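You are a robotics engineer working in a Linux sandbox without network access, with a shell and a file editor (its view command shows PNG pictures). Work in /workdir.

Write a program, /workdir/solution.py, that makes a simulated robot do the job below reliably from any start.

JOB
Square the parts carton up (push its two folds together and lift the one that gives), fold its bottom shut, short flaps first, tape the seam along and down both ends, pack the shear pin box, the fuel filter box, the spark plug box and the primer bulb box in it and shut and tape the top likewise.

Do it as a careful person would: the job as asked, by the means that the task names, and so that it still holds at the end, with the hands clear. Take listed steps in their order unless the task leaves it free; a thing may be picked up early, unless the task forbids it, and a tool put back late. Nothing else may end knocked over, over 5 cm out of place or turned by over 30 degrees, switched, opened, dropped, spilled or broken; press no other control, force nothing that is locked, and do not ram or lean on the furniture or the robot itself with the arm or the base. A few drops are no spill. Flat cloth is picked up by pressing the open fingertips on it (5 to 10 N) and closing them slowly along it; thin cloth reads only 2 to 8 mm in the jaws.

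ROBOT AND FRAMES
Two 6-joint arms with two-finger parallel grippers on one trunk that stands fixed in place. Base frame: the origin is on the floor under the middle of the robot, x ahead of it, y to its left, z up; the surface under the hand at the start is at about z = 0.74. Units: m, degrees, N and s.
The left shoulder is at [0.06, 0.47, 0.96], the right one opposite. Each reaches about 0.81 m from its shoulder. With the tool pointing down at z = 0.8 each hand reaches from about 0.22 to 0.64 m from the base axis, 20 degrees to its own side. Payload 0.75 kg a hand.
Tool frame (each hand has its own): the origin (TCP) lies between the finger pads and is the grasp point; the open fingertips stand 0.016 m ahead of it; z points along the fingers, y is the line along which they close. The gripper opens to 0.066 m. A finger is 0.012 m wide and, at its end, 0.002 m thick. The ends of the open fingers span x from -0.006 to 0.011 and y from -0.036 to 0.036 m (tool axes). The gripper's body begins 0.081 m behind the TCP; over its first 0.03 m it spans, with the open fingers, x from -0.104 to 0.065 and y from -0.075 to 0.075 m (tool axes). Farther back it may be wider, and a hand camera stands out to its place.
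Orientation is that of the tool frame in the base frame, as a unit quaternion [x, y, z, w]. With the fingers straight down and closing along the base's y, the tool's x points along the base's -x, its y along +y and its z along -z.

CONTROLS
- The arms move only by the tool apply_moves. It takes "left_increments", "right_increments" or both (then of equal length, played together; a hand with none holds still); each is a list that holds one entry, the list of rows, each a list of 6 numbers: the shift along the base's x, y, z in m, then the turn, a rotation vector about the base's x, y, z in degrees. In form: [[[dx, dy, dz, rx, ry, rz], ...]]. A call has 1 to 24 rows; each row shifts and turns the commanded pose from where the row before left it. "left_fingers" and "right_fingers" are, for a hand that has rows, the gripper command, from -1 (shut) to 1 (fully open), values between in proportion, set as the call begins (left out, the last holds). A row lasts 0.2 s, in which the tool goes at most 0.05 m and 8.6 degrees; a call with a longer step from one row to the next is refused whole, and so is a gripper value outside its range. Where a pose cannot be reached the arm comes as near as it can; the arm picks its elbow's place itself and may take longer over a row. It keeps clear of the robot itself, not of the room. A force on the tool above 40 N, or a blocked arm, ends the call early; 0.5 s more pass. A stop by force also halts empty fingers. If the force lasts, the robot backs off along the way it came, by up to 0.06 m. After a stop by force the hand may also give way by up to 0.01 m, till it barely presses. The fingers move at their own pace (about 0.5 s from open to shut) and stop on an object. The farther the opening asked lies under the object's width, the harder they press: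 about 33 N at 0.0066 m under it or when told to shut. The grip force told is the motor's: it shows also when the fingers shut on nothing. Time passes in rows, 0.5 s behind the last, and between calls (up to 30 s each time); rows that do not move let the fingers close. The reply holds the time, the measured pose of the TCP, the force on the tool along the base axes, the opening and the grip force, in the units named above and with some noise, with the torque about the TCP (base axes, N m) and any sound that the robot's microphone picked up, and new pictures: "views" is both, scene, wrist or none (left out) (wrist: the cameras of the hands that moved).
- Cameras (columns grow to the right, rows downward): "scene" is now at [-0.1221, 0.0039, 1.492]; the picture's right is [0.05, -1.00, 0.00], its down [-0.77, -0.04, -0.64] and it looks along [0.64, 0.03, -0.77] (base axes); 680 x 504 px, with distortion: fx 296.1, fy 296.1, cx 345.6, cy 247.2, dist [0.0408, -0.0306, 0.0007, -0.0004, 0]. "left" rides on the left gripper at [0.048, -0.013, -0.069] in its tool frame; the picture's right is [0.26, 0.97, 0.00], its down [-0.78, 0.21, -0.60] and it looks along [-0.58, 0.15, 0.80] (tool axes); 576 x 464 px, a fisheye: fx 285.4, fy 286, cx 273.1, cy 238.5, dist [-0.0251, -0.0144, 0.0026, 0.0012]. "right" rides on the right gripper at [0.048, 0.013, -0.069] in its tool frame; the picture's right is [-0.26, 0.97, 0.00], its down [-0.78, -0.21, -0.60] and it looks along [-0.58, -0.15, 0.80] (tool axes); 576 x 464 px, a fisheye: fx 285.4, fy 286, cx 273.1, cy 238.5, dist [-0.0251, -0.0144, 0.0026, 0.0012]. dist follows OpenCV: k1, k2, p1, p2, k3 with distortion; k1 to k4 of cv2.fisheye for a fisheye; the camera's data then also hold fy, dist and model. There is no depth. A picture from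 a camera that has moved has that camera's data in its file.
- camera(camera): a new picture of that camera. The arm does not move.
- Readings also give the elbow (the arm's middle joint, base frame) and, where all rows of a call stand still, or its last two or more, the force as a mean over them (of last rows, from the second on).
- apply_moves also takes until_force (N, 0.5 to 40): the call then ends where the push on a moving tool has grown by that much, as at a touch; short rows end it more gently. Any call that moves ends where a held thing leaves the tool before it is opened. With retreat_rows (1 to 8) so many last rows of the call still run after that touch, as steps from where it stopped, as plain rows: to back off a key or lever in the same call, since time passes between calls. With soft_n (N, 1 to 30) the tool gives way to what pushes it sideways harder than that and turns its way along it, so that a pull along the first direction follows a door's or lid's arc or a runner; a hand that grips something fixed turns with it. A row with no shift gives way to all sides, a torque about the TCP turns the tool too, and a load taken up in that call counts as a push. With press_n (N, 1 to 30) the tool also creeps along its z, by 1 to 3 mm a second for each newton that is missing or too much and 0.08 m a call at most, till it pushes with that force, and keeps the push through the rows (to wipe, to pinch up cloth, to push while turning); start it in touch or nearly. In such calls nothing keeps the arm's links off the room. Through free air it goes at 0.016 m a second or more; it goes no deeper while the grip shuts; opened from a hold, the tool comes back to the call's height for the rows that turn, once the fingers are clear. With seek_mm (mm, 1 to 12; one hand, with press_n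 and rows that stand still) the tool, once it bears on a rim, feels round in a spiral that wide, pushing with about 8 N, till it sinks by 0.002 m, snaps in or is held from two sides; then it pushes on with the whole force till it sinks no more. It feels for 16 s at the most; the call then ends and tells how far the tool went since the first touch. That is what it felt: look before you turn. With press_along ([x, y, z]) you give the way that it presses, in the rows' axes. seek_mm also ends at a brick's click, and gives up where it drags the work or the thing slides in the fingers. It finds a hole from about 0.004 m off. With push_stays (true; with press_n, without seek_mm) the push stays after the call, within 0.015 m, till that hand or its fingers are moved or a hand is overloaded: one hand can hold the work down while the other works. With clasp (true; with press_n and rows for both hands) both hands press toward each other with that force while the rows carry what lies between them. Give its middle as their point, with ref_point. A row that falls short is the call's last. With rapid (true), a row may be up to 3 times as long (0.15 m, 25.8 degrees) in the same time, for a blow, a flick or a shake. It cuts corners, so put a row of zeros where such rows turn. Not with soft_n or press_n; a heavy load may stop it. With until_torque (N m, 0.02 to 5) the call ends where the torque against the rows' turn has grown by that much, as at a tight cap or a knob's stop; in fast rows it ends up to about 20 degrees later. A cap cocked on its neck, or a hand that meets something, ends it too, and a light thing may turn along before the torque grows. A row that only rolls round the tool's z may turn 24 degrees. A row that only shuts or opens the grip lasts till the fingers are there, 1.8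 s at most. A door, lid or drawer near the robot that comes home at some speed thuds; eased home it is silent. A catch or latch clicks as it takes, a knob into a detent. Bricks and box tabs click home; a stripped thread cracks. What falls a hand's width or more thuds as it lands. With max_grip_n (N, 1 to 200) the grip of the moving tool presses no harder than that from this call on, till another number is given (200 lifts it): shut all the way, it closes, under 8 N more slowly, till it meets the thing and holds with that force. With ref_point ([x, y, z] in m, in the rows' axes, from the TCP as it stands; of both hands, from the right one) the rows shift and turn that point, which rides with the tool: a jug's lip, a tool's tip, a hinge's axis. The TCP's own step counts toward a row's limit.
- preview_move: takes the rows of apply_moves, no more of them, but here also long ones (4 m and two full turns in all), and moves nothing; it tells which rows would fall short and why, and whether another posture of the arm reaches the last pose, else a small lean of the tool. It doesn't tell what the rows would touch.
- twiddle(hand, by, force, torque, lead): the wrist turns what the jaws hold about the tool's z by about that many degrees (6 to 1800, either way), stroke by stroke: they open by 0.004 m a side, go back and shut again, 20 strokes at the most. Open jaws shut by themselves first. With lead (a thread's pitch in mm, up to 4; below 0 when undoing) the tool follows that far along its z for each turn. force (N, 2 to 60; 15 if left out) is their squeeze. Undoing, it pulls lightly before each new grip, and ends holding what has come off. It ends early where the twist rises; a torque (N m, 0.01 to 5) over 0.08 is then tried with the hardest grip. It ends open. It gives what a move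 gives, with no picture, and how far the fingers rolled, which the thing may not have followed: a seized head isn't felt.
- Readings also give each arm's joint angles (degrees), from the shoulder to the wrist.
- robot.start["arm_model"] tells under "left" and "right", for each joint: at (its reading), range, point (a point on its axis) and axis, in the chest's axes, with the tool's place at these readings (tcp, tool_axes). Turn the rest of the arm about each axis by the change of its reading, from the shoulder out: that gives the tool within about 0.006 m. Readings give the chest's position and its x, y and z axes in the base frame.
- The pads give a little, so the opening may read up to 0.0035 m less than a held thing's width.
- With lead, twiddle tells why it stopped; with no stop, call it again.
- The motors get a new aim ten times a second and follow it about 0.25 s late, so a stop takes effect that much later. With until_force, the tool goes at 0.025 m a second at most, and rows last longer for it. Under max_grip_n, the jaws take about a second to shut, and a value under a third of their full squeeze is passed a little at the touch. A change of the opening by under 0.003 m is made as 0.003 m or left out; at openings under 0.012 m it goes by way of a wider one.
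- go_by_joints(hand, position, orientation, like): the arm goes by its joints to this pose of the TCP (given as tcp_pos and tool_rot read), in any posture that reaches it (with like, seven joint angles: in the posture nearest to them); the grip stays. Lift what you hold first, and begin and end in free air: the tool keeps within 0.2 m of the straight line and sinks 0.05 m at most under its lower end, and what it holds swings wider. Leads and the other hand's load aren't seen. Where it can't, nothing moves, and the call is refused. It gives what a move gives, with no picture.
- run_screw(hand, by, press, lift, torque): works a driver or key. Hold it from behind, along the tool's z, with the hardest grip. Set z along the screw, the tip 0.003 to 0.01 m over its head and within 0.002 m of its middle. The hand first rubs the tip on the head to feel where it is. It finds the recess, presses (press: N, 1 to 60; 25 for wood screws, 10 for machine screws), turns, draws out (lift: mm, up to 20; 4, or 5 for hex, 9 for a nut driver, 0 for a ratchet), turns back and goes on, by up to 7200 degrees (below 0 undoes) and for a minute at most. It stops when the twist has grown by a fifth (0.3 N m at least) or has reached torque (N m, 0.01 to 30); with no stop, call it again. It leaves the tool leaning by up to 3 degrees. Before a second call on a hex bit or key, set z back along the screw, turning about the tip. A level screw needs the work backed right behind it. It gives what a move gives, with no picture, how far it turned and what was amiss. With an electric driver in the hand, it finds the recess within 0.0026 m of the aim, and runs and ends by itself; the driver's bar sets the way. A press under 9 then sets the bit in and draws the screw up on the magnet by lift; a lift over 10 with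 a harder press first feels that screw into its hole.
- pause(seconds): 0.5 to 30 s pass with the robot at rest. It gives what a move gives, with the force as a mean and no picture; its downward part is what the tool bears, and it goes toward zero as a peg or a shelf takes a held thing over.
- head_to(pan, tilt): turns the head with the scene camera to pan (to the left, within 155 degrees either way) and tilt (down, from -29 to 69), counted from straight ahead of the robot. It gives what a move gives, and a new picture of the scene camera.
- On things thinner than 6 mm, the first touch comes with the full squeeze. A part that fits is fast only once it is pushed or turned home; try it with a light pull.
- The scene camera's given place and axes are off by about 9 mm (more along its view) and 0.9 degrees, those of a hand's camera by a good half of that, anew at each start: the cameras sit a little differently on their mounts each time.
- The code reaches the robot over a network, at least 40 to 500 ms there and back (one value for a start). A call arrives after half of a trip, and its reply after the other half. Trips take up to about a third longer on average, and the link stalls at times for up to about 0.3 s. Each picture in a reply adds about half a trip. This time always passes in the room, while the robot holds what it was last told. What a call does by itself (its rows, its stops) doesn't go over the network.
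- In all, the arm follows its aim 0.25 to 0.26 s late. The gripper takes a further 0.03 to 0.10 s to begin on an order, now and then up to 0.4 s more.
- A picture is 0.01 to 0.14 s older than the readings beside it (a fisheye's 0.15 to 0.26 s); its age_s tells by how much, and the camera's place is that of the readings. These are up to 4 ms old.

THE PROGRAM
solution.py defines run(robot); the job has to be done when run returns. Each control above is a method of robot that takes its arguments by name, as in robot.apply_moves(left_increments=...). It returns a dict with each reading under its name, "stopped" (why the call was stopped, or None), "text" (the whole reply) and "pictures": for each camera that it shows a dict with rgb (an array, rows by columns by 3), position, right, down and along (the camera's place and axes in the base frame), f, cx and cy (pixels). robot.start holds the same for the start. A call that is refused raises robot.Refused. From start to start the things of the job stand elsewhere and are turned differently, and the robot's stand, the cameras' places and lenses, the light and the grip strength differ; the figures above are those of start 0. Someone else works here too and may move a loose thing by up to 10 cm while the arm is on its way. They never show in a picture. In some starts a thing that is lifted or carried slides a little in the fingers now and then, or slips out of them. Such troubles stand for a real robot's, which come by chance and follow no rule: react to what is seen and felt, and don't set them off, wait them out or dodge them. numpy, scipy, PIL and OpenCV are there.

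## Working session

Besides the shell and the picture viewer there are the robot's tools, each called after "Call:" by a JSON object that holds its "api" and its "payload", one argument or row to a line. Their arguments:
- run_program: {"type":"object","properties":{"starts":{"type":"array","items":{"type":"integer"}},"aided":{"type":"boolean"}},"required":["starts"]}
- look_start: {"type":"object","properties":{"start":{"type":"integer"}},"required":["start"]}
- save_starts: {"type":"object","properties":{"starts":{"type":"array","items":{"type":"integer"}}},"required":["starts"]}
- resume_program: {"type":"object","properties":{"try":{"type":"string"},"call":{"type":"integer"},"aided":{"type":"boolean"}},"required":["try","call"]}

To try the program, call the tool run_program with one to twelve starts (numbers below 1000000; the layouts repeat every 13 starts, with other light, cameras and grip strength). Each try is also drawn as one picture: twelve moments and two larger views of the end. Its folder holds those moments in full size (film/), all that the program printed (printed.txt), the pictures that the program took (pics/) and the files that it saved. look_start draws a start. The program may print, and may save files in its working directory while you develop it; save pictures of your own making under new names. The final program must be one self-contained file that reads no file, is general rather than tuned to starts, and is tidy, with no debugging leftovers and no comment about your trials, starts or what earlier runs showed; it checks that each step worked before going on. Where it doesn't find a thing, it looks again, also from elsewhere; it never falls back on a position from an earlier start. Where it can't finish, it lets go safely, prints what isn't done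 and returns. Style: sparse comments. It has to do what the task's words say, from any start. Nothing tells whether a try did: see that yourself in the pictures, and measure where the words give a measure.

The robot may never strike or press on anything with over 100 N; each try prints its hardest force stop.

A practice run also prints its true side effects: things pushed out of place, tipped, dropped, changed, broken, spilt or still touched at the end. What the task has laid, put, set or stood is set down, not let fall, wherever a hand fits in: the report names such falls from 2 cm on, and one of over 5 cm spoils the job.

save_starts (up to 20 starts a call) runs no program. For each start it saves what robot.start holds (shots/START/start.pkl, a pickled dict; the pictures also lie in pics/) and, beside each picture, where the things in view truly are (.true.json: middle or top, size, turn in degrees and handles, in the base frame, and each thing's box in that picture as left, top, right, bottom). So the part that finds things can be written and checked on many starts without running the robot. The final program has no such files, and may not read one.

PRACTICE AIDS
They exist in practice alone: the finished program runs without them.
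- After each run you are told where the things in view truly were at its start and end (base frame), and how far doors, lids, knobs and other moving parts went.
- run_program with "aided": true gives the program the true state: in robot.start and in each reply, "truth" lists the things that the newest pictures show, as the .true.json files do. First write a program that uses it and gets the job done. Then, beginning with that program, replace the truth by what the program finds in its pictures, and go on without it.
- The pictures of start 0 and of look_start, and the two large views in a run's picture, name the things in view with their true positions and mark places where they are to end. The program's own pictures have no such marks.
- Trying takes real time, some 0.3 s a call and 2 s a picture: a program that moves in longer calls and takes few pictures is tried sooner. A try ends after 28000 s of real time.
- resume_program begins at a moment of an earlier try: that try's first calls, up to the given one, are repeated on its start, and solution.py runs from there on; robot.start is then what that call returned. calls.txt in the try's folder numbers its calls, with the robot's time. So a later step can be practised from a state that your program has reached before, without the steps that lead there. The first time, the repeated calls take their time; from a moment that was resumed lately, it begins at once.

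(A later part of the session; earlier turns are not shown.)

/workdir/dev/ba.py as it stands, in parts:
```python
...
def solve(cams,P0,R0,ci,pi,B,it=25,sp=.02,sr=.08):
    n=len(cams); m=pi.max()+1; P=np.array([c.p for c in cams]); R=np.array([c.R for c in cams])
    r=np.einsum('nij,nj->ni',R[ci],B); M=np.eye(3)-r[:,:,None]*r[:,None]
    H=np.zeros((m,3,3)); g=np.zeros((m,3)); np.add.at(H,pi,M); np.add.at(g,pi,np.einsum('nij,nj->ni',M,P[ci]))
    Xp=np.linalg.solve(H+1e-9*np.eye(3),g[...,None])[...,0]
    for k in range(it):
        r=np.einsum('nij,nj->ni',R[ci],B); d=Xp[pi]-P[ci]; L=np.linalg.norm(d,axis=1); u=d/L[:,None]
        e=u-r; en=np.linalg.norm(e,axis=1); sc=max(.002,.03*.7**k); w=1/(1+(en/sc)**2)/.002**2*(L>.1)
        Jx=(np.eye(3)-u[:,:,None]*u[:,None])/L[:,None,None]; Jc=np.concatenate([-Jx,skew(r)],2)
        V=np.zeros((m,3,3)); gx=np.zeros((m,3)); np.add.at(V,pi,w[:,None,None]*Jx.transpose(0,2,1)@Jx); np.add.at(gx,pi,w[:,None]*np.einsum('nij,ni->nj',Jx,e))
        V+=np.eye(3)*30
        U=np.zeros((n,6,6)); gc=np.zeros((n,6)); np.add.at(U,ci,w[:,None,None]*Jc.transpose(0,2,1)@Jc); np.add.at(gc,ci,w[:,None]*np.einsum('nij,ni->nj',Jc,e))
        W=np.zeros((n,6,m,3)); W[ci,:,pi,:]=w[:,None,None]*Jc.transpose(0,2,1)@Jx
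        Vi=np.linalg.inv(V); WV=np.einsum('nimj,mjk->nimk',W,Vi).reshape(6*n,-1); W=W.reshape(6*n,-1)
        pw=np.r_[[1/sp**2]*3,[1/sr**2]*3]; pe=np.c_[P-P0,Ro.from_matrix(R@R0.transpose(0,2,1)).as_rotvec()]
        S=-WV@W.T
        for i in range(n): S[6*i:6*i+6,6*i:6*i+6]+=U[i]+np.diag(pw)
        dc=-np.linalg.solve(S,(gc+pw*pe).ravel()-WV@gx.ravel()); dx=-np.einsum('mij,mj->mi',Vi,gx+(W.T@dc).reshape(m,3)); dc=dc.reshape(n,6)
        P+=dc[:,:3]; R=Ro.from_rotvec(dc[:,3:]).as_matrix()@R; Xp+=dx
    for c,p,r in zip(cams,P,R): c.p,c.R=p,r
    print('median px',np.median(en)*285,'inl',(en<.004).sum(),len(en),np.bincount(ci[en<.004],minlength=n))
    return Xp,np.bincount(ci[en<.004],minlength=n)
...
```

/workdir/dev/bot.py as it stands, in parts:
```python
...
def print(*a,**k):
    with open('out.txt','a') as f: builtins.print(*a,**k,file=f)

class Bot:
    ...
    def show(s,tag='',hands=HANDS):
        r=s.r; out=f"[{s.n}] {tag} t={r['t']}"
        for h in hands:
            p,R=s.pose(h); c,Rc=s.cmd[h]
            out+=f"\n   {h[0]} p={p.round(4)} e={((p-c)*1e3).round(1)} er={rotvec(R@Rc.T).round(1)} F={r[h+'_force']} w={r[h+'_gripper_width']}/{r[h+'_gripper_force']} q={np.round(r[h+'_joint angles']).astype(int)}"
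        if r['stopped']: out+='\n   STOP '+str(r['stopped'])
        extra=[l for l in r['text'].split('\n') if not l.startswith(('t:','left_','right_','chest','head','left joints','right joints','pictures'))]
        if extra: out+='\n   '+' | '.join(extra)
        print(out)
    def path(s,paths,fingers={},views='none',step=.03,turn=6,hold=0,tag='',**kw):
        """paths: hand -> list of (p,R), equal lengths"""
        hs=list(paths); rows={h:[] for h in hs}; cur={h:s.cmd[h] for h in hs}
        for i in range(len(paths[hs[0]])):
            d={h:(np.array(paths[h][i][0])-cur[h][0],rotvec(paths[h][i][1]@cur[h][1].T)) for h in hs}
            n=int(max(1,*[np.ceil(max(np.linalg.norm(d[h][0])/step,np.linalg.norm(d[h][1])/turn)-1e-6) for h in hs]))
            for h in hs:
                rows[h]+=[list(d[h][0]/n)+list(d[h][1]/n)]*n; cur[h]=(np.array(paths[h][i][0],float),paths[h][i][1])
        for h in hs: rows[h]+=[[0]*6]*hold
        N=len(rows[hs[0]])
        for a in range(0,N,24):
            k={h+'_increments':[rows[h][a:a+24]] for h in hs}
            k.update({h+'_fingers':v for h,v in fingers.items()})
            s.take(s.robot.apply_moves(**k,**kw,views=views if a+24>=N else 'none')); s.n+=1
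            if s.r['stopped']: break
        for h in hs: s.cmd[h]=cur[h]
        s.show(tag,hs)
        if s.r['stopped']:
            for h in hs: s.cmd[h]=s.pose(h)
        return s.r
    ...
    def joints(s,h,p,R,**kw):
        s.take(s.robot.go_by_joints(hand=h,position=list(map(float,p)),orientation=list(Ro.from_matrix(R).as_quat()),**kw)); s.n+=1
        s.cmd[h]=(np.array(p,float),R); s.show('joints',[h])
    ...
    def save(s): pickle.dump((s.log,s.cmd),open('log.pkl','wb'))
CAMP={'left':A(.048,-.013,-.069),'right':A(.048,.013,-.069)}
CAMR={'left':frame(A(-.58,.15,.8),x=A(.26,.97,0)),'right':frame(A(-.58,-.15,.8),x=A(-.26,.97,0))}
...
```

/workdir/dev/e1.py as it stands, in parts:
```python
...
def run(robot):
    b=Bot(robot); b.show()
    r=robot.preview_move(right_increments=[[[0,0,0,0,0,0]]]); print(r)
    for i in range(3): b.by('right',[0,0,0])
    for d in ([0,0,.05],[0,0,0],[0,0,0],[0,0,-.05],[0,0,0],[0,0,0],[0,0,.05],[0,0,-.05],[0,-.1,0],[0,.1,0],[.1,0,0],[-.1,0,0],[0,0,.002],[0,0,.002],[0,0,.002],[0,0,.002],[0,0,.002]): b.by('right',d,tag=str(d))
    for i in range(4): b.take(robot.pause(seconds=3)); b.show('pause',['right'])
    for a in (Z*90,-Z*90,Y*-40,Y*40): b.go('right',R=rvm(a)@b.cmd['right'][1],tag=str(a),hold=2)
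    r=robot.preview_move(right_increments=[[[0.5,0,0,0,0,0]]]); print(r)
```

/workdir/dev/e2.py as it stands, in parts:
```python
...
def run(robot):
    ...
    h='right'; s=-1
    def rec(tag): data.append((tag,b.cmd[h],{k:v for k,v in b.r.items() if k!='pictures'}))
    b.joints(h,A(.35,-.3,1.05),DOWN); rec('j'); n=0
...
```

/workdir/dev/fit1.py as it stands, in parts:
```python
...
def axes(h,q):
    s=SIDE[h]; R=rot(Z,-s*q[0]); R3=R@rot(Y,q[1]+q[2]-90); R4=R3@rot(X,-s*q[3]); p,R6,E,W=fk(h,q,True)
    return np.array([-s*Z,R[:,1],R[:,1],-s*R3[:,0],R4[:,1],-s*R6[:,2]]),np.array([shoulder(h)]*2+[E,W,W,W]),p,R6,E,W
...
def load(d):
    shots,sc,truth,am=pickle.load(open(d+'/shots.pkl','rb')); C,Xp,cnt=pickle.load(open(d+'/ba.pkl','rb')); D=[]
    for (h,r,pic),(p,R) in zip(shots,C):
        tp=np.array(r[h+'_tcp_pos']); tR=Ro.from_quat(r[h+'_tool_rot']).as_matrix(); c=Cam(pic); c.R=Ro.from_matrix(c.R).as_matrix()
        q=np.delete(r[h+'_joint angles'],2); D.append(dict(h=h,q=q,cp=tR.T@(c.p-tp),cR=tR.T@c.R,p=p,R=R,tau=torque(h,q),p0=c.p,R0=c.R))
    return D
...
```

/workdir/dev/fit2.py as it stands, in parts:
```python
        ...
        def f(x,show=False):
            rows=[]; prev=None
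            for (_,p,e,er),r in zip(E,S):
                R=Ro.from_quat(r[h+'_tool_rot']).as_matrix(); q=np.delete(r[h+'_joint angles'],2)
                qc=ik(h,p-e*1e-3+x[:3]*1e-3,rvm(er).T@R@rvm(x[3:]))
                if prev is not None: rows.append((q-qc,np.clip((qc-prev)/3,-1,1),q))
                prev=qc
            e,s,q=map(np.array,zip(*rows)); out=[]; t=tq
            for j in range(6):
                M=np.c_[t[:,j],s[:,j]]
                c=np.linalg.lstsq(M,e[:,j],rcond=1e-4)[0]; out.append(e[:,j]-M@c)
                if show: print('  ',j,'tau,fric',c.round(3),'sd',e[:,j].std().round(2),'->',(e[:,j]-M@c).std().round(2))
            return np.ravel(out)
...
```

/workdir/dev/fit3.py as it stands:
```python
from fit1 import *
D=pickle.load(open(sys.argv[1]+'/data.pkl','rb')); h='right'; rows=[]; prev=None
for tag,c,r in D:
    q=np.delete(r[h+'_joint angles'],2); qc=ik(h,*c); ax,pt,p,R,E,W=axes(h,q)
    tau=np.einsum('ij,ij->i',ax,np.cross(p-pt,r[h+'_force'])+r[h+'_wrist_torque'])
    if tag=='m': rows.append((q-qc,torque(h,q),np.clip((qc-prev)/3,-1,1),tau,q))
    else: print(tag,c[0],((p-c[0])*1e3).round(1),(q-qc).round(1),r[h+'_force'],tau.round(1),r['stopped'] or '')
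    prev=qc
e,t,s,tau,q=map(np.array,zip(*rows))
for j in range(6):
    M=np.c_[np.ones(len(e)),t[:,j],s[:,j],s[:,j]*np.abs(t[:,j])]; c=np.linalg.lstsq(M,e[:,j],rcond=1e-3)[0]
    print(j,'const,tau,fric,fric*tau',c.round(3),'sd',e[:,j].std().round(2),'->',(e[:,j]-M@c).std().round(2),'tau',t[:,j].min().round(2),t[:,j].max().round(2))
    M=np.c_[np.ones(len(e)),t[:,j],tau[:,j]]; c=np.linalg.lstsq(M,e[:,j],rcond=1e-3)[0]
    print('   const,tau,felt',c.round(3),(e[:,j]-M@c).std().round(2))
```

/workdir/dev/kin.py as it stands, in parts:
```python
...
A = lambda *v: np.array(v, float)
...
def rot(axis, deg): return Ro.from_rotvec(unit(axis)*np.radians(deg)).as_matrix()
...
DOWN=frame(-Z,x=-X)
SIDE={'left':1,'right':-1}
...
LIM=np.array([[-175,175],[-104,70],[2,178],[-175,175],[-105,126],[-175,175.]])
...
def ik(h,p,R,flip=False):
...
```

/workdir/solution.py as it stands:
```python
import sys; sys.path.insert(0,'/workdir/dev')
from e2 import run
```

Call:
{"api": "run_program", "payload": {
  "starts": [0],
  "aided": true
}}

```text
start 0: the program ran to its end; ended at 436 s after 126 calls; force stops 0; side effects: none; picture: runs/008_start0/film.png
truly, at the start (base frame, m): shear pin box middle [0.334, -0.263, 0.752], turned -90.0 degrees; parts carton inside top [0.304, 0.028, 0.813], turned -89.0 degrees; fuel filter box middle [0.548, 0.179, 0.758], turned 134.0 degrees; spark plug box middle [0.325, 0.206, 0.753], turned 172.0 degrees; primer bulb box middle [0.612, -0.16, 0.756], turned -104.0 degrees; parts carton back wall middle [0.348, -0.111, 0.751], turned to 178.0 degrees (shut 90.0, open 0.0); parts carton back bottom flap middle [0.264, -0.112, 0.751], turned to 0.0 degrees (shut 90.0, open 0.0); parts carton back top flap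 middle [0.431, -0.11, 0.751], turned to 0.0 degrees (shut 90.0, open 0.0); parts carton left wall middle [0.346, 0.059, 0.748], turned to 2.0 degrees (shut 90.0, open 0.0); parts carton left bottom flap middle [0.266, 0.058, 0.748], turned to 0.0 degrees (shut 90.0, open 0.0); parts carton front bottom flap middle [0.262, 0.028, 0.742], turned to 0.0 degrees (shut 90.0, open 0.0); parts carton front top flap middle [0.43, 0.03, 0.742], turned to 0.0 degrees (shut 90.0, open 0.0); parts carton left top flap middle [0.426, 0.06, 0.748], turned to 0.0 degrees (shut 90.0, open 0.0); red tape gun middle [0.445, -0.406, 0.769], turned 10.0 degrees
truly, at the end (base frame, m): shear pin box middle [0.334, -0.263, 0.752], turned -90.0 degrees; parts carton inside top [0.304, 0.028, 0.813], turned -89.0 degrees; fuel filter box middle [0.548, 0.179, 0.758], turned 134.0 degrees; spark plug box middle [0.325, 0.206, 0.753], turned 172.0 degrees; primer bulb box middle [0.612, -0.16, 0.756], turned -104.0 degrees; red tape gun middle [0.445, -0.406, 0.769], turned 10.0 degrees; parts carton right top flap middle [0.428, -0.14, 0.744], turned to -0.0 degrees (shut 90.0, open 0.0); parts carton back top flap middle [0.431, -0.11, 0.751], turned to 0.0 degrees (shut 90.0, open 0.0); parts carton right wall middle [0.348, -0.142, 0.744], turned to 2.0 degrees (shut 90.0, open 0.0); parts carton back wall middle [0.348, -0.111, 0.751], turned to 178.0 degrees (shut 90.0, open 0.0); parts carton back bottom flap middle [0.264, -0.112, 0.751], turned to 0.0 degrees (shut 90.0, open 0.0); parts carton front top flap middle [0.43, 0.03, 0.742], turned to 0.0 degrees (shut 90.0, open 0.0); parts carton left top flap middle [0.426, 0.06, 0.748], turned to 0.0 degrees (shut 90.0, open 0.0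); parts carton left wall middle [0.346, 0.059, 0.748], turned to 2.0 degrees (shut 90.0, open 0.0); parts carton front bottom flap middle [0.262, 0.028, 0.742], turned to 0.0 degrees (shut 90.0, open 0.0); parts carton left bottom flap middle [0.266, 0.058, 0.748], turned to 0.0 degrees (shut 90.0, open 0.0)
truly, parts that move: parts carton back wall turns from 90 (shut) to 0 (open) degrees: 178 at the start, 178 to 178 on the way, 178 at the end; parts carton back bottom flap turns from 90 (shut) to 0 (open) degrees: 0 at the start, 0 to 0 on the way, 0 at the end; parts carton back top flap turns from 90 (shut) to 0 (open) degrees: 0 at the start, 0 to 0 on the way, 0 at the end; parts carton left wall turns from 90 (shut) to 0 (open) degrees: 2 at the start, 2 to 2 on the way, 2 at the end; parts carton left bottom flap turns from 90 (shut) to 0 (open) degrees: 0 at the start, 0 to 0 on the way, 0 at the end; parts carton front bottom flap turns from 90 (shut) to 0 (open) degrees: 0 at the start, 0 to 0 on the way, 0 at the end; parts carton front top flap turns from 90 (shut) to 0 (open) degrees: 0 at the start, 0 to 0 on the way, 0 at the end; parts carton left top flap turns from 90 (shut) to 0 (open) degrees: 0 at the start, 0 to 0 on the way, 0 at the end
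```

```bash
cd /workdir/dev; python3 fit3.py $(ls -d ../runs/*/ | tail -1)
```

```text
j [ 0.35 -0.3   1.05] [  3.3   3.8 -10.4] [ 0.3  2.1 -0.3 -0.1 -0.1  0.3] [7.7, 5.2, 1.6] [ 0.2 -0.1 -2.8  0.1 -2.1  0. ] 
z [ 0.5  -0.25  0.78] [-2.5 -1.2 -3. ] [ 0.   0.2  0.4 -0.1 -0.  -0.1] [2.0, 2.0, 3.3] [ 0.4 -1.9 -1.6  0.1 -0.3  0. ] 
z [ 0.5   -0.25   0.774] [-3.  -1.5 -3. ] [ 0.   0.2  0.3 -0.1  0.2 -0.1] [-0.3, 0.4, 3.4] [ 0.3 -1.4 -0.6  0.   0.3 -0. ] 
z [ 0.5   -0.25   0.768] [-3.5 -1.7 -3.4] [ 0.   0.2  0.4 -0.1  0.2 -0.1] [-0.1, -0.4, 2.7] [-0.1 -1.  -0.3 -0.1  0.3 -0. ] 
z [ 0.5   -0.25   0.762] [-3.1 -1.6 -3.4] [ 0.   0.2  0.3 -0.1  0.1 -0.1] [0.0, -0.1, 3.9] [-0.  -1.6 -0.7 -0.1  0.3 -0. ] 
z [ 0.5   -0.25   0.756] [-2.8 -1.4 -0.8] [ 0.  -0.1  0.3 -0.1  0.3 -0.1] [-2.1, -1.2, 8.4] [-0.  -3.4 -0.8 -0.1  0.7 -0. ] 
z [ 0.5  -0.25  0.75] [-2.9 -1.4  4.3] [ 0.  -0.7  0.4 -0.1  0.9 -0.1] [-11.7, -7.4, 16.5] [-0.6 -5.1  1.4 -0.3  2.9 -0. ] 
z [ 0.5   -0.25   0.744] [-2.9 -1.4 10.3] [ 0.  -1.4  0.4 -0.1  1.6 -0.1] [-11.8, -6.9, 25.5] [-0.4 -9.2 -0.4 -0.2  3.2  0. ] 
z [ 0.5   -0.25   0.738] [-2.5 -1.3 16.3] [ 0.  -2.1  0.5 -0.1  2.1 -0.1] [-18.8, -10.2, 34.5] [ -0.4 -11.9   0.5  -0.1   4.9   0. ] 
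z [ 0.5   -0.25   0.732] [-1.9  0.7 23.2] [ 0.2 -3.   0.6 -0.2  2.5  0.1] [-0.6, 0.0, 7.2] [ 0.1 -3.1 -1.2  0.1  0.4  0. ] 
z [ 0.5   -0.25   0.726] [-2.2  0.5 28.8] [ 0.2 -3.7  0.8 -0.2  3.   0.1] [-6.3, -2.3, 16.4] [ 0.3 -6.1 -0.9  0.2  1.9  0. ] 
z [ 0.5  -0.25  0.72] [-1.9  0.7 34.8] [ 0.2 -4.5  1.  -0.2  3.5  0.1] [-13.0, -5.6, 24.7] [ 0.4 -8.6  0.1  0.2  3.5  0. ] 
y [ 0.4973 -0.2447  0.72  ] [ 1.1 -4.5 34.8] [-0.4 -4.5  1.  -0.5  3.4 -0.3] [-9.5, -7.1, 26.5] [-1.  -9.9 -1.2 -0.3  3.  -0. ] 
y [ 0.4946 -0.2393  0.72  ] [ 3.5 -9.  34.8] [-0.9 -4.5  1.  -0.8  3.4 -0.3] [-11.1, -10.9, 27.5] [-2.3 -9.8 -0.3 -0.8  3.6 -0. ] 
y [ 0.4918 -0.234   0.72  ] [  5.9 -13.8  34.8] [-1.4 -4.5  1.  -1.2  3.4 -0.3] [-7.9, -13.9, 26.3] [-4.3 -9.5 -0.6 -1.5  3.3 -0.1] 
y [ 0.4891 -0.2286  0.72  ] [  9.1 -19.2  34.8] [-2.  -4.6  1.1 -1.6  3.3 -0.2] [-5.5, -15.4, 26.8] [ -5.5 -10.   -1.2  -2.    3.1  -0. ] 
y [ 0.4864 -0.2233  0.72  ] [ 11.4 -23.8  34.8] [-2.5 -4.6  1.2 -1.9  3.2 -0.2] [-13.4, -22.6, 24.2] [-6.9 -7.3  2.7 -2.4  4.5  0. ] 
y [ 0.4837 -0.2179  0.72  ] [ 14.3 -28.7  35.3] [-3.1 -4.7  1.2 -2.1  3.3  0.1] [-13.4, -25.7, 23.5] [-8.4 -6.6  3.4 -2.7  4.9  0.1] 
y [ 0.4864 -0.2233  0.72  ] [ 11.3 -23.5  34.4] [-2.4 -4.5  1.1 -2.1  3.3  0.4] [-11.8, -21.9, 21.7] [-7.  -6.4  2.7 -2.4  4.2  0.1] 
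y [ 0.4891 -0.2286  0.72  ] [  8.4 -18.   34.4] [-1.7 -4.5  1.  -2.   3.4  0.5] [-14.6, -19.8, 23.4] [-5.4 -7.   2.8 -2.   4.5 -0. ] 
y [ 0.4918 -0.234   0.72  ] [  6.5 -12.9  34.8] [-1.2 -4.4  0.8 -1.6  3.4  0.5] [-15.0, -15.9, 24.7] [-3.7 -7.8  2.  -1.4  4.3  0. ] 
y [ 0.4946 -0.2393  0.72  ] [ 3.3 -8.1 34.3] [-0.7 -4.4  0.9 -1.1  3.4  0.6] [-12.9, -11.9, 24.1] [-2.3 -8.   1.  -0.9  3.7  0. ] 
y [ 0.4973 -0.2447  0.72  ] [ 0.8 -3.1 34.3] [-0.2 -4.4  0.9 -0.6  3.4  0.6] [-9.1, -6.1, 24.5] [-0.7 -9.2 -1.2 -0.3  2.8  0.1] 
y [ 0.5  -0.25  0.72] [-1.8  2.  34.3] [ 0.3 -4.4  0.9 -0.1  3.4  0.6] [-14.0, -6.2, 24.8] [ 0.3 -8.6  0.3  0.1  3.5  0.1] 
x [ 0.4947 -0.2527  0.72  ] [ 3.2  4.9 34.9] [ 0.3 -4.2  0.2  0.   2.8  0.4] [1.3, 1.1, 20.1] [ 0.1 -9.6 -4.9  0.1  0.2  0.1] 
x [ 0.4893 -0.2554  0.72  ] [ 7.8  7.5 34.7] [ 0.3 -4.  -0.3  0.1  2.1  0.3] [9.3, 6.2, 15.8] [ 0.6 -9.6 -7.7  0.3 -1.9  0.1] 
x [ 0.484  -0.2582  0.72  ] [11.8  9.8 35.4] [ 0.4 -3.8 -0.9  0.2  1.7  0.2] [17.3, 9.6, 10.5] [  0.3  -9.  -10.    0.2  -3.9   0. ] 
x [ 0.4786 -0.2609  0.72  ] [12.6  9.3 35.6] [ 0.3 -3.9 -0.9  0.2  1.7  0.2] [17.4, 9.7, 9.9] [  0.3  -8.7 -10.    0.2  -3.9   0.1] 
x [ 0.4733 -0.2636  0.72  ] [12.7  9.1 35.4] [ 0.3 -3.9 -1.   0.1  1.8  0.1] [16.8, 10.4, 10.8] [  0.8  -9.  -10.1   0.3  -3.8   0. ] 
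0 const,tau,fric,fric*tau [ 0.024  0.    -0.166  0.   ] sd 0.21 -> 0.13 tau 0.0 0.0
   const,tau,felt [0.043 0.    0.032] 0.21
1 const,tau,fric,fric*tau [ 0.113  0.19  -0.552 -0.078] sd 0.87 -> 0.23 tau -0.13 9.93
   const,tau,felt [ 1.429 -0.093  0.361] 0.78
2 const,tau,fric,fric*tau [-0.411  0.133 -0.071 -0.065] sd 0.53 -> 0.42 tau 2.68 4.25
   const,tau,felt [-0.914  0.266  0.123] 0.44
3 const,tau,fric,fric*tau [-0.106  0.939 -0.223  0.289] sd 0.42 -> 0.24 tau -0.6 0.46
   const,tau,felt [-0.051  1.286  0.19 ] 0.27
4 const,tau,fric,fric*tau [ 0.12   0.514 -0.194  0.094] sd 0.36 -> 0.28 tau -0.48 0.53
   const,tau,felt [ 0.114  0.697 -0.009] 0.32
5 const,tau,fric,fric*tau [-0.035  1.245 -0.263  4.183] sd 0.35 -> 0.3 tau -0.05 0.05
   const,tau,felt [-0.079 -0.586 -1.565] 0.34
```

```bash
cd /workdir/dev; cat > design.py <<'EOF'
from fit1 import *
from bot import CAMP,CAMR
rng=np.random.default_rng(0)
def pose(s,x,y,z,hd,tl,rl): return A(x,-s*y,z),rot(Z,-s*hd)@rot(Y,-tl)@DOWN@rot(Z,-s*rl)
def J(h,v,cam=True):
    p,R=pose(SIDE[h],*v); q=ik(h,p,R)
    if q is None: return None
    ax,pt,_,_,_,_=axes(h,q); c=p+R@CAMP[h]*cam; M=np.zeros((6,31)); o=7+12*(h=='right'); d=np.radians(1)*1e3
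    M[:3,o:o+6]=np.cross(ax,c-pt).T*d; M[3:,o:o+6]=ax.T
    if cam:
        M[:3,o+6:o+9]=R; M[3:,o+9:o+12]=R; r=c-A(.4,0,.9)
        M[:3,:3]=np.cross(np.eye(3),r).T*d; M[3:,:3]=np.eye(3); M[:3,3:6]=np.eye(3); M[:3,6]=r*10
    return M*A(1,1,1,7,7,7)[:,None]
def ok(v):
    for h in SIDE:
        p,R=pose(SIDE[h],*v); q=ik(h,p,R)
        if q is None or (q<LIM[:,0]+12).any() or (q>LIM[:,1]-12).any() or q[4]<25 or q[2]<30 or abs(q[3])>80: return False
        a=R@CAMR[h][:,2]; c=p+R@CAMP[h]; hit=c+a*(.74-c[2])/a[2]
        if a[2]>-.6 or not(.33<hit[0]<.75) or abs(hit[1])>.3 or (p-R[:,2]*.1)[2]<1.03: return False
    return True
C=[]
while len(C)<700:
    v=(round(rng.uniform(.24,.42),2),round(rng.uniform(-.4,-.13),2),round(rng.uniform(.95,1.15),2),int(rng.integers(-4,12))*10,int(rng.integers(-4,14))*5,int(rng.integers(-16,16))*10)
    if ok(v): C.append(v)
I=[sum(J(h,v).T@J(h,v) for h in SIDE) for v in C]
W=[J(h,v,False) for h in SIDE for v in [(.38,-.1,.78,70,35,0),(.38,0,.85,70,45,0),(.38,0,1.05,90,88,60),(.45,-.3,.77,20,0,0)]]; Q=sum(w.T@w for w in W)/len(W)
fixed=[(.27,-.45,1.08,-10,-10,0),(.30,-.2,1.12,40,-10,30)]
P=np.diag(1/np.r_[[100]*7,([2]*6+[5]*3+[.5]*3)*2]**2)+sum(J(h,v).T@J(h,v) for h in SIDE for v in fixed)
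for n in (6,8):
    S=list(rng.integers(0,len(C),n))
    for _ in range(3):
        for i in range(n):
            B=P+sum(I[k] for j,k in enumerate(S) if j!=i); c=[np.trace(np.linalg.solve(B+m,Q)) for m in I]; S[i]=int(np.argmin(c))
    print(n,np.sqrt(min(c)))
    for k in sorted(S,key=lambda k:ik('right',*pose(-1,*C[k]))[5]): print(C[k],ik('right',*pose(-1,*C[k])).round())
print([ik('right',*pose(-1,*v)).round() for v in fixed])
EOF
python3 design.py
```

```text
6 3.711948051608903
(0.32, -0.16, 1.01, -30, 60, 140) [  74.   15.   99.  -57.   90. -102.]
(0.4, -0.16, 1.05, -20, -20, -110) [ 35.  29.  52.  17. 110. -50.]
(0.25, -0.29, 0.99, -10, 65, -140) [ 87. -15. 145. -66.  79. -11.]
(0.35, -0.14, 1.04, 80, 60, 100) [ 32.  -5. 120.  72.  43.   5.]
(0.26, -0.4, 1.08, 80, 55, 130) [-28. -31. 131.  52.  98.  21.]
(0.41, -0.35, 1.12, 40, 55, -150) [  4. -25. 120.  43.  45. 154.]
8 3.6399770486052896
(0.32, -0.16, 1.01, -30, 60, 140) [  74.   15.   99.  -57.   90. -102.]
(0.4, -0.16, 1.05, -20, -20, -110) [ 35.  29.  52.  17. 110. -50.]
(0.25, -0.29, 1.12, -10, 65, -150) [ 87. -27. 127. -64.  92. -48.]
(0.25, -0.29, 0.99, -10, 65, -140) [ 87. -15. 145. -66.  79. -11.]
(0.35, -0.14, 1.04, 80, 60, 100) [ 32.  -5. 120.  72.  43.   5.]
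(0.26, -0.34, 1.1, 80, 65, 130) [-16. -34. 135.  64.  91.  27.]
(0.38, -0.13, 1.06, -30, -20, 20) [ 39.  27.  53.  19. 106.  93.]
(0.41, -0.35, 1.12, 40, 55, -150) [  4. -25. 120.  43.  45. 154.]
[array([  3., -22., 109.,   2., 103.,  14.]), array([ 48.,   8.,  68.,   1., 113.,  38.])]
```

```bash
cd /workdir/dev; cat > core.py <<'EOF'
import cv2
import numpy as np
from scipy.optimize import least_squares
from scipy.spatial.transform import Rotation

# ---------------------------------------------------------------- geometry

X, Y, Z = np.eye(3)
HANDS = ('left', 'right')
SIDE = {'left': 1, 'right': -1}


class Failed(Exception):
    pass


def vec(*v):
    return np.array(v, float)


def norm(v):
    return np.linalg.norm(v, axis=-1)


def unit(v):
    v = np.asarray(v, float)
    return v / norm(v)[..., None]


def skew(v):
    return np.cross(np.eye(3), np.asarray(v)[..., None, :])


def rot(axis, deg):
    k, a = skew(axis), np.radians(deg)
    return np.eye(3) + np.sin(a) * k + (1 - np.cos(a)) * k @ k


def turn(v):
    return Rotation.from_rotvec(np.radians(v)).as_matrix()


def turn_of(R):
    return np.degrees(Rotation.from_matrix(R).as_rotvec())


def wrap(a, period=360):
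    return (a + period / 2) % period - period / 2


def heading(v):
    return np.degrees(np.arctan2(v[1], v[0]))


def cosd(a):
    return np.cos(np.radians(a))


def sind(a):
    return np.sin(np.radians(a))


def frame(z, x):
    z = unit(z)
    x = unit(x - z * (x @ z))
    return np.column_stack([x, np.cross(z, x), z])


DOWN = frame(-Z, -X)


def aim(head, tilt=0, roll=0):
    """Tool tilted from straight down toward a heading, then rolled about its own axis."""
    return rot(Z, head) @ rot(Y, -tilt) @ DOWN @ rot(Z, roll)


# ---------------------------------------------------------------- arm model

UPPER, BEND, FORE, HAND = np.hypot(.3, .06), np.degrees(np.arctan2(.06, .3)), .3, .1997
LEVEL = frame(X, -Z)
LIMITS = np.array([[-175, 175], [-104, 70], [2, 178], [-175, 175], [-105, 126], [-175, 175.]])


def shoulder(hand):
    return vec(.06, .47 * SIDE[hand], .96)


def chain(hand, q):
    """Tool pose, and the axis and a point of every joint."""
    s, top = SIDE[hand], shoulder(hand)
    waist = rot(Z, -s * q[0])
    elbow = top + waist @ rot(Y, q[1] + BEND)[:, 2] * UPPER
    fore = waist @ rot(Y, q[1] + q[2] - 90)
    wrist = elbow + fore[:, 0] * FORE
    rolled = fore @ rot(X, -s * q[3])
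    R = rolled @ rot(Y, q[4]) @ rot(X, -s * q[5]) @ LEVEL
    axes = np.array([-s * Z, waist[:, 1], waist[:, 1], -s * fore[:, 0], rolled[:, 1], -s * R[:, 2]])
    return wrist + R[:, 2] * HAND, R, axes, np.array([top, top, elbow, wrist, wrist, wrist])


def forward(hand, q):
    return chain(hand, q)[:2]


def inverse(hand, p, R, near=None):
    """Joint angles nearest to `near` (wrist bent down without it), or None beyond the arm's length."""
    s, w = SIDE[hand], p - R[:, 2] * HAND - shoulder(hand)
    d = norm(w)
    if not .05 < d < UPPER + FORE - 1e-4:
        return None
    q1 = -s * heading(w)
    q2 = np.degrees(np.arctan2(np.hypot(w[0], w[1]), w[2])
                    - np.arccos((UPPER ** 2 + d * d - FORE ** 2) / (2 * UPPER * d))) - BEND
    q3 = 180 - np.degrees(np.arccos((UPPER ** 2 + FORE ** 2 - d * d) / (2 * UPPER * FORE))) + BEND
    M = (rot(Z, -s * q1) @ rot(Y, q2 + q3 - 90)).T @ R @ LEVEL.T
    q = vec(q1, q2, q3, -s * np.degrees(np.arctan2(M[1, 0], -M[2, 0])),
            np.degrees(np.arccos(np.clip(M[0, 0], -1, 1))), -s * np.degrees(np.arctan2(M[0, 1], M[0, 2])))
    if near is None:
        return q
    both = [near + wrap(a - near) for a in (q, q * (1, 1, 1, 1, -1, 1) + (0, 0, 0, 180, 0, 180))]
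    return min(both, key=lambda a: norm(a - near))


def margin(q):
    return -99 if q is None else min((q - LIMITS[:, 0]).min(), (LIMITS[:, 1] - q).min())


def weight_torques(hand, q):
    p, R, axes, at = chain(hand, q)
    top, elbow, wrist = at[1:4]
    masses = [(.8, top + .7 * (elbow - top), 1), (.35, elbow + .4 * (wrist - elbow), 2),
              (.4, elbow + .8 * (wrist - elbow), 3), (.25, wrist + .04 * R[:, 2], 4),
              (.55, wrist + R @ vec(-.01, 0, .1), 5)]
    return sum((axes * np.cross(c - at, -9.81 * m * Z)).sum(1) * (np.arange(6) <= last) for m, c, last in masses)


def trail(hand, q, way):
    """How far the soft joints rest from their command, given the way each last moved."""
    load = weight_torques(hand, q)
    sag = vec(0, .11, -.41, 0, .1, 0) + vec(0, .19, .133, .94, .5, 0) * load
    return sag - way * (vec(.17, .55, .3, .2, .2, .25) + vec(0, .078, 0, 0, 0, 0) * np.abs(load))


STIFFNESS = np.degrees(vec(2.75, 4.6, 4.0, 1.25, 1.4, .4))


class Arm:
    def __init__(self, hand):
        self.hand = hand
        self.offset = np.zeros(6)
        self.mount = np.zeros(6)
        self.bias = np.zeros(6)
        self.way = np.zeros(6)
        self.q = self.sent = None

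    def command(self, q, way):
        return forward(self.hand, q - self.offset - trail(self.hand, q, way) + self.bias)


def reading(reply, hand):
    return (np.array(reply[hand + '_tcp_pos']), Rotation.from_quat(reply[hand + '_tool_rot']).as_matrix(),
            np.delete(reply[hand + '_joint angles'], 2))


def corrected(hand, p, R, q, offset):
    (p0, R0), (p1, R1) = forward(hand, q), forward(hand, q + offset)
    return p + p1 - p0, R1 @ R0.T @ R


class View:
    """A hand camera's picture with its calibrated place."""

    def __init__(self, hand, picture, reply):
        self.hand, self.rgb = hand, picture['rgb']
        self.f, self.c = vec(picture['f'], picture.get('fy', picture['f'])), vec(picture['cx'], picture['cy'])
        self.dist = np.array(picture['dist'], float)
        self.read = reading(reply, hand)
        self.width = reply[hand + '_gripper_width']
        axes = np.column_stack([picture[k] for k in ('right', 'down', 'along')])
        p, R, _ = self.read
        self.seat = R.T @ (picture['position'] - p), R.T @ Rotation.from_matrix(axes).as_matrix()
        self.place(np.zeros(6), np.zeros(6))

    def place(self, offset, mount):
        p, R = self.tool = corrected(self.hand, *self.read, offset)
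        self.p = p + R @ (self.seat[0] + mount[:3])
        self.R = R @ turn(mount[3:]) @ self.seat[1]
        return self

    def bend(self, t):
        return 1 + np.polyval(np.r_[self.dist[::-1], 0], t * t)

    def project(self, points):
        c = (points - self.p) @ self.R
        r = norm(c[..., :2]) + 1e-12
        t = np.minimum(np.arctan2(r, c[..., 2]), 1.5)
        return c[..., :2] * (t * self.bend(t) / r)[..., None] * self.f + self.c

    def bearing(self, pixels):
        m = (pixels - self.c) / self.f
        r = t = norm(m) + 1e-12
        for _ in range(6):
            t = r / self.bend(t)
        return np.concatenate([m * (np.sin(t) / r)[..., None], np.cos(t)[..., None]], -1)

    def on_level(self, pixels, z):
        ray = self.bearing(pixels) @ self.R.T
        return self.p + ray * ((z - self.p[2]) / ray[..., 2])[..., None]


class Robot:
    """Moves the hands through true poses, making up for joint offsets, sag and friction."""

    def __init__(self, robot):
        self.api, self.reply = robot, robot.start
        self.arm = {h: Arm(h) for h in HANDS}
        for h in HANDS:
            self.resync(h)

    def call(self, name, **args):
        self.reply = getattr(self.api, name)(**args)
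        return self.reply

    def joints(self, hand):
        return reading(self.reply, hand)[2] + self.arm[hand].offset

    def pose(self, hand):
        return corrected(hand, *reading(self.reply, hand), self.arm[hand].offset)

    def goal(self, hand):
        return forward(hand, self.arm[hand].q)

    def width(self, hand):
        return self.reply[hand + '_gripper_width']

    def resync(self, hand):
        arm = self.arm[hand]
        arm.q, arm.way, arm.bias = self.joints(hand), np.zeros(6), np.zeros(6)
        arm.sent = arm.command(arm.q, 0)

    def anchor(self, hand, q):
        """Go by joints, which also makes the controller's aim known exactly."""
        arm = self.arm[hand]
        arm.q, arm.way, arm.bias = q, np.zeros(6), np.zeros(6)
        p, R = arm.sent = arm.command(q, 0)
        self.call('go_by_joints', hand=hand, position=p.tolist(),
                  orientation=Rotation.from_matrix(R).as_quat().tolist(), like=np.insert(q, 2, 0).tolist())

    def play(self, tracks, fingers=None, hold=2, **extra):
        """Run joint tracks of equal length together; False if the robot stopped short."""
        aims = {}
        for h, track in tracks.items():
            arm, aims[h] = self.arm[h], []
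            for q in track:
                arm.way = np.clip(arm.way + (q - arm.q) / .15, -1, 1)
                arm.q = q
                aims[h].append(arm.command(q, arm.way))
            aims[h] += aims[h][-1:] * (hold - 1) + [arm.command(arm.q, 0)] * (hold > 0)
        rows = {h: [] for h in tracks}
        for step in zip(*aims.values()):
            moves = {}
            for h, (p, R) in zip(aims, step):
                arm = self.arm[h]
                moves[h] = np.r_[p - arm.sent[0], turn_of(R @ arm.sent[1].T)]
                arm.sent = p, R
            n = 1 + int(max(max(norm(m[:3]) / .049, norm(m[3:]) / 8.5) for m in moves.values()))
            for h in rows:
                rows[h] += [(moves[h] / n).tolist()] * n
        grips = {h + '_fingers': float(v) for h, v in (fingers or {}).items()}
        for i in range(0, len(rows[h]), 24):
            self.call('apply_moves', **{h + '_increments': [r[i:i + 24]] for h, r in rows.items()}, **grips, **extra)
            if self.reply['stopped']:
                for h in tracks:
                    self.resync(h)
                return False
        return True

    def trace(self, paths, step=.02, spin=6, start=None):
        """Joint tracks along straight lines through the poses of each hand."""
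        q = start or {h: self.arm[h].q for h in paths}
        q, tracks = dict(q), {h: [] for h in paths}
        for poses in zip(*paths.values()):
            legs = {}
            for h, (p, R) in zip(paths, poses):
                p0, R0 = forward(h, q[h])
                legs[h] = p0, R0, p - p0, turn_of(R @ R0.T)
            n = 1 + int(max(max(norm(d) / step, norm(w) / spin) for _, _, d, w in legs.values()) - 1e-6)
            for h, (p0, R0, d, w) in legs.items():
                for t in np.arange(1, n + 1) / n:
                    q[h] = inverse(h, p0 + t * d, turn(t * w) @ R0, q[h])
                    if margin(q[h]) < 0:
                        raise Failed(f'the {h} hand does not reach {np.round(p0 + t * d, 3)}')
                    tracks[h].append(q[h])
        return tracks

    def follow(self, paths, step=.02, spin=6, **extra):
        return self.play(self.trace(paths, step, spin), **extra)

    def move(self, hand, p=None, R=None, grip=None, **extra):
        p0, R0 = self.goal(hand)
        pose = p0 if p is None else p, R0 if R is None else R
        return self.follow({hand: [pose]}, fingers=None if grip is None else {hand: grip}, **extra)

    def shift(self, hand, by, **extra):
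        return self.move(hand, self.goal(hand)[0] + by, **extra)

    def swing(self, targets, **extra):
        """Straight in joint space."""
        n = 1 + int(max((np.abs(q - self.arm[h].q) / vec(4, 4, 5, 7, 7, 8)).max() for h, q in targets.items()))
        return self.play({h: np.linspace(self.arm[h].q, q, n + 1)[1:] for h, q in targets.items()}, **extra)

    def settle(self, *hands, within=.001):
        """Trim the command till hands that hang free are where they should be."""
        for _ in range(3):
            off = [h for h in hands if norm(self.pose(h)[0] - self.goal(h)[0]) > within]
            if not off:
                return
            for h in off:
                arm = self.arm[h]
                miss = inverse(h, *self.goal(h), arm.q) - inverse(h, *self.pose(h), arm.q)
                arm.way = np.clip(miss / .1, -1, 1)
                arm.bias = np.clip(arm.bias + .6 * miss, -3, 3)
            self.play({h: [self.arm[h].q] for h in off}, hold=3)

    def look(self, *hands):
        reply = self.call('pause', seconds=.5)
        return [View(h, self.api.camera(camera=h)['pictures'][h], reply).place(self.arm[h].offset, self.arm[h].mount)
                for h in hands]


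# ---------------------------------------------------------------- calibration

SURVEY = [(.27, .45, 1.08, -10, -10, 0), (.26, .40, 1.08, 80, 55, 130), (.35, .16, 1.04, 80, 60, 100),
          (.40, .35, 1.12, 40, 55, -150), (.38, .15, 1.06, -30, -20, 20), (.30, .20, 1.12, 40, -10, 30),
          (.25, .29, 1.12, -10, 65, -150), (.32, .17, 1.03, -30, 60, 140), (.40, .17, 1.05, -20, -20, -110),
          (.40, .32, 1.06, 35, -20, 0)]


def survey_joints(hand, x, y, z, head, tilt, roll):
    s = SIDE[hand]
    return inverse(hand, vec(x, s * y, z), aim(-s * head, tilt, -s * roll))


def survey(bot):
    views = []
    for k, stop in enumerate(SURVEY):
        targets = {h: survey_joints(h, *stop) for h in HANDS}
        if k == 0:
            for h in HANDS:
                p, R = bot.goal(h)
                bot.move(h, vec(p[0], p[1], 1.08), grip=1, step=.04, hold=0)
                bot.anchor(h, targets[h])
        else:
            bot.swing(targets)
        views += bot.look(*HANDS)
    return views


def clear_pixels(views):
    """Where pictures taken with open fingers show the room, not the fingers or the lens rim."""
    bright = np.array([cv2.GaussianBlur(v.rgb.max(2), (0, 0), 1) for v in views])
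    level = np.median(bright, 0)
    return level > .5 * np.percentile(level, 80)


def feature_tracks(views, features, tolerance):
    parent = {}

    def root(a):
        while parent.setdefault(a, a) != a:
            parent[a] = a = parent[parent[a]]
        return a

    for i, (rays, marks) in enumerate(features):
        for j, (rays2, marks2) in enumerate(features[:i]):
            alike = marks @ marks2.T
            best = alike.argmax(1)
            gap = 1 - np.partition(alike, -2, 1)[:, -2:]
            a = np.flatnonzero((alike.argmax(0)[best] == np.arange(len(best))) & (gap[:, 1] < .58 * gap[:, 0]))
            n = np.cross(unit(views[j].p - views[i].p), rays[a] @ views[i].R.T)
            a = a[np.abs((n * (rays2[best[a]] @ views[j].R.T)).sum(1)) < tolerance * np.maximum(norm(n), .2)]
            if tolerance > .02 and len(a) > 10:
                flat = [r[:, :2] / r[:, 2:] for r in (rays[a], rays2[best[a]])]
                keep = cv2.findEssentialMat(*flat, np.eye(3), cv2.RANSAC, .999, .005)[1]
                a = a[keep[:, 0] > 0] if keep is not None else a[:0]
            if len(a) > 8:
                for k in a:
                    first = root((i, k))
                    parent[first] = root((j, best[k]))
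    groups = {}
    for a in list(parent):
        groups.setdefault(root(a), []).append(a)
    groups = [g for g in groups.values() if len(g) > 2 and len({i for i, _ in g}) == len(g)]
    seen = [(i, n, features[i][0][k]) for n, g in enumerate(groups) for i, k in g]
    if len(groups) < 60:
        raise Failed('the cameras show too little to calibrate the arms')
    return [np.array(column) for column in zip(*seen)]


def adjust(views, state, cam, point, rays):
    """Bundle adjustment of joint offsets, camera mounts and a small slack of every view."""
    n, m = len(views), point.max() + 1
    sigma = np.r_[([3] * 6 + [.005] * 3 + [.5] * 3) * 2, ([.0005] * 3 + [.07] * 3) * n]

    def total(index, size, values):
        out = np.zeros((size,) + values.shape[1:])
        np.add.at(out, index, values)
        return out

    points = None
    for k in range(16):
        chain_rule = np.zeros((n, 6, len(state)))
        for i, v in enumerate(views):
            a, own = 12 * HANDS.index(v.hand), slice(24 + 6 * i, 30 + 6 * i)
            v.place(state[a:a + 6], state[a + 6:a + 12] + state[own])
            _, R, axes, at = chain(v.hand, v.read[2] + state[a:a + 6])
            chain_rule[i, :, a:a + 6] = np.radians(np.c_[np.cross(axes, v.p - at), axes].T)
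            chain_rule[i, :, a + 6:a + 12] = chain_rule[i, :, own] = np.kron(np.diag([1, np.radians(1)]), R)
        eyes = np.array([v.p for v in views])[cam]
        r = np.einsum('nij,nj->ni', np.array([v.R for v in views])[cam], rays)
        if points is None:
            across = np.eye(3) - r[:, :, None] * r[:, None]
            points = np.linalg.solve(total(point, m, across) + 1e-9 * np.eye(3),
                                     total(point, m, across @ eyes[..., None]))[..., 0]
        far = norm(points[point] - eyes)
        u = (points[point] - eyes) / far[:, None]
        miss = (u - r)[..., None]
        w = ((far > .1) / (1 + (norm(u - r) / max(.002, .04 * .65 ** k)) ** 2) / .002 ** 2)[:, None, None]
        by_point = (np.eye(3) - u[:, :, None] * u[:, None]) / far[:, None, None]
        by_cam = np.concatenate([-by_point, skew(r)], 2)
        wp, wc = w * by_point.transpose(0, 2, 1), w * by_cam.transpose(0, 2, 1)
        spread = np.linalg.inv(total(point, m, wp @ by_point) + 30 * np.eye(3))
        pull = total(point, m, wp @ miss)[..., 0]
        link = np.zeros((n, 6, m, 3))
        link[cam, :, point] = wc @ by_point
        eased = np.einsum('nimj,mjk->nimk', link, spread).reshape(6 * n, -1)
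        link, J = link.reshape(6 * n, -1), chain_rule.reshape(6 * n, -1)
        H = -eased @ link.T
        for i, block in enumerate(total(cam, n, wc @ by_cam)):
            H[6 * i:6 * i + 6, 6 * i:6 * i + 6] += block
        g = total(cam, n, wc @ miss).ravel() - eased @ pull.ravel()
        step = -np.linalg.solve(J.T @ H @ J + np.diag(sigma ** -2), J.T @ g + state / sigma ** 2)
        points = points - np.einsum('mij,mj->mi', spread, pull + (link.T @ J @ step).reshape(m, 3))
        state = state + step
    good = norm(u - r) < .004
    return state, points[np.bincount(point, good) > 2], good.mean()


def calibrate(views):
    """Joint offsets and camera mounts of both arms, and the points seen in the room."""
    sift = cv2.SIFT_create(1500, contrastThreshold=.02, enable_precise_upscale=True)
    clear = {h: clear_pixels([v for v in views if v.hand == h]) for h in HANDS}
    features = []
    for v in views:
        mask = cv2.erode(clear[v.hand].astype(np.uint8), np.ones((9, 9)))
        spots, marks = sift.detectAndCompute(cv2.cvtColor(v.rgb, cv2.COLOR_RGB2GRAY), mask)
        small = np.array([s.size < 12 for s in spots])
        features.append((v.bearing(np.array([s.pt for s in spots])[small]),
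                         np.sqrt(marks / marks.sum(1, keepdims=True))[small]))
    state = np.zeros(24 + 6 * len(views))
    for tolerance in (.2, .007):
        state, points, share = adjust(views, state, *feature_tracks(views, features, tolerance))
    if share < .6:
        raise Failed('the pictures do not agree on the calibration of the arms')
    return state[:24].reshape(2, 2, 6), points
EOF
cat > dbg.py <<'EOF'
import builtins,pickle,json,os,time
from core import *
import core
np.set_printoptions(precision=4, suppress=True, linewidth=170)
def log(*a):
    with open('out.txt','a') as f: builtins.print(*a,file=f)
class Spy:
    def __init__(s,robot):
        s.robot=robot; s.start=robot.start; s.n=0; s.truth={}; s.fresh={}; s.note(robot.start)
    def note(s,r):
        if r.get('truth'):
            s.fresh={t['name'].replace('parts carton','').strip() or 'carton':t for t in r['truth']}; s.truth.update(s.fresh)
    def __getattr__(s,name):
        def f(**k):
            r=getattr(s.robot,name)(**k); s.n+=1; s.note(r)
            ex=[l for l in r['text'].split('\n') if not l.startswith(('t:','left_','right_','chest','head','left joints','right joints','pictures'))]
            if name!='camera' and (r['stopped'] or ex): log(f'  !! call {s.n}',r['stopped'],' | '.join(ex))
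            return r
        return f
def show(b,tag='',hands=HANDS):
    o=f"[{b.api.n}] {tag} t={b.reply['t']}"
    for h in hands:
        p,R=b.pose(h); c,Rc=b.goal(h)
        o+=f"\n   {h[0]} p={p.round(3)} e={((p-c)*1e3).round(1)} er={turn_of(R@Rc.T).round(1)} F={np.round(b.reply[h+'_force']).astype(int)} w={b.width(h)} q={b.joints(h).round().astype(int)}"
    log(o)
def snap(b,tag='',cams=('scene',)):
    from PIL import Image
    T={}
    for c in cams:
        r=b.api.camera(camera=c); T.update(b.api.fresh)
        Image.fromarray(r['pictures'][c]['rgb']).save(f's{b.api.n:04d}_{tag}_{c}.png')
    short=lambda n:''.join(w[0] for w in n.split())
    log(f'   [{b.api.n}] {tag}',' '.join(f"{short(n)}={t['now']:.0f}" for n,t in sorted(T.items()) if 'now' in t),*[f"| {n} {t.get('centre',t.get('top'))} y{t.get('yaw')} t{t.get('tilt','')}" for n,t in T.items() if n in('carton','inside','red tape gun')])
    return T
EOF
cat > e3.py <<'EOF'
from dbg import *
def run(robot):
    b=Robot(Spy(robot)); views=survey(b); show(b,'surveyed')
    pickle.dump((views,b.api.truth),open('survey.pkl','wb'))
EOF
cd ..; sed -i 's/e2/e3/' solution.py; cd dev; python3 -c "
from core import *
for h in HANDS:
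  Q=[survey_joints(h,*s) for s in SURVEY]
  for a,c in zip(Q,Q[1:]):
    P=np.array([forward(h,q)[0] for q in np.linspace(a,c,20)]); print(c.round(),P.min(0).round(2),P.max(0).round(2))
  break
"
```

```text
[-28. -31. 131.  52.  98.  21.] [0.25 0.4  1.06] [0.27 0.45 1.08]
[ 28.  -7. 122.  71.  46.   4.] [0.26 0.16 1.04] [0.35 0.4  1.08]
[  4. -27. 121.  42.  46. 155.] [0.35 0.16 1.04] [0.4  0.35 1.12]
[ 37.  24.  59.  19. 105.  91.] [0.38 0.15 1.06] [0.41 0.35 1.12]
[ 48.   8.  68.   1. 113.  38.] [0.3  0.15 1.06] [0.38 0.2  1.12]
[ 87. -27. 127. -64.  92. -48.] [0.25 0.2  1.11] [0.3  0.29 1.12]
[  74.   12.   99.  -57.   91. -104.] [0.25 0.17 1.03] [0.32 0.29 1.12]
[ 34.  28.  55.  17. 109. -52.] [0.32 0.17 1.01] [0.4  0.19 1.05]
[ 26.  16.  71.  -3. 113. -10.] [0.4  0.17 1.05] [0.41 0.32 1.06]
```

```bash
cd /workdir/dev; cat >> dbg.py <<'EOF'
def checkpoint(b,name,state=None):
    b.call('pause',seconds=.5)
    pickle.dump((b.arm,b.api.n,b.api.truth,state),open(f'ck_{name}.pkl','wb')); log(f'CHECKPOINT {name} call {b.api.n}')
def restore(robot,run,name):
    import glob
    b=Robot(Spy(robot)); b.arm,b.api.n,b.api.truth,state=pickle.load(open(glob.glob(f'/workdir/runs/{run}*/ck_{name}.pkl')[0],'rb'))
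    return b,state
EOF
cat > e3.py <<'EOF'
from dbg import *
def run(robot):
    b=Robot(Spy(robot)); views=survey(b); show(b,'surveyed')
    pickle.dump((views,b.api.truth),open('survey.pkl','wb'))
    t=time.process_time(); cal,pts=calibrate(views); log(cal.round(3),time.process_time()-t)
    for h,(o,m) in zip(HANDS,cal):
        a=b.arm[h]; a.offset,a.mount=o,m; a.q=a.q+o
    show(b); checkpoint(b,'cal')
EOF
cat > ../last.sh <<'EOF'
#!/bin/bash
ls -d /workdir/runs/*/ | tail -1
EOF
chmod +x ../last.sh
```

```text
(no output)
```

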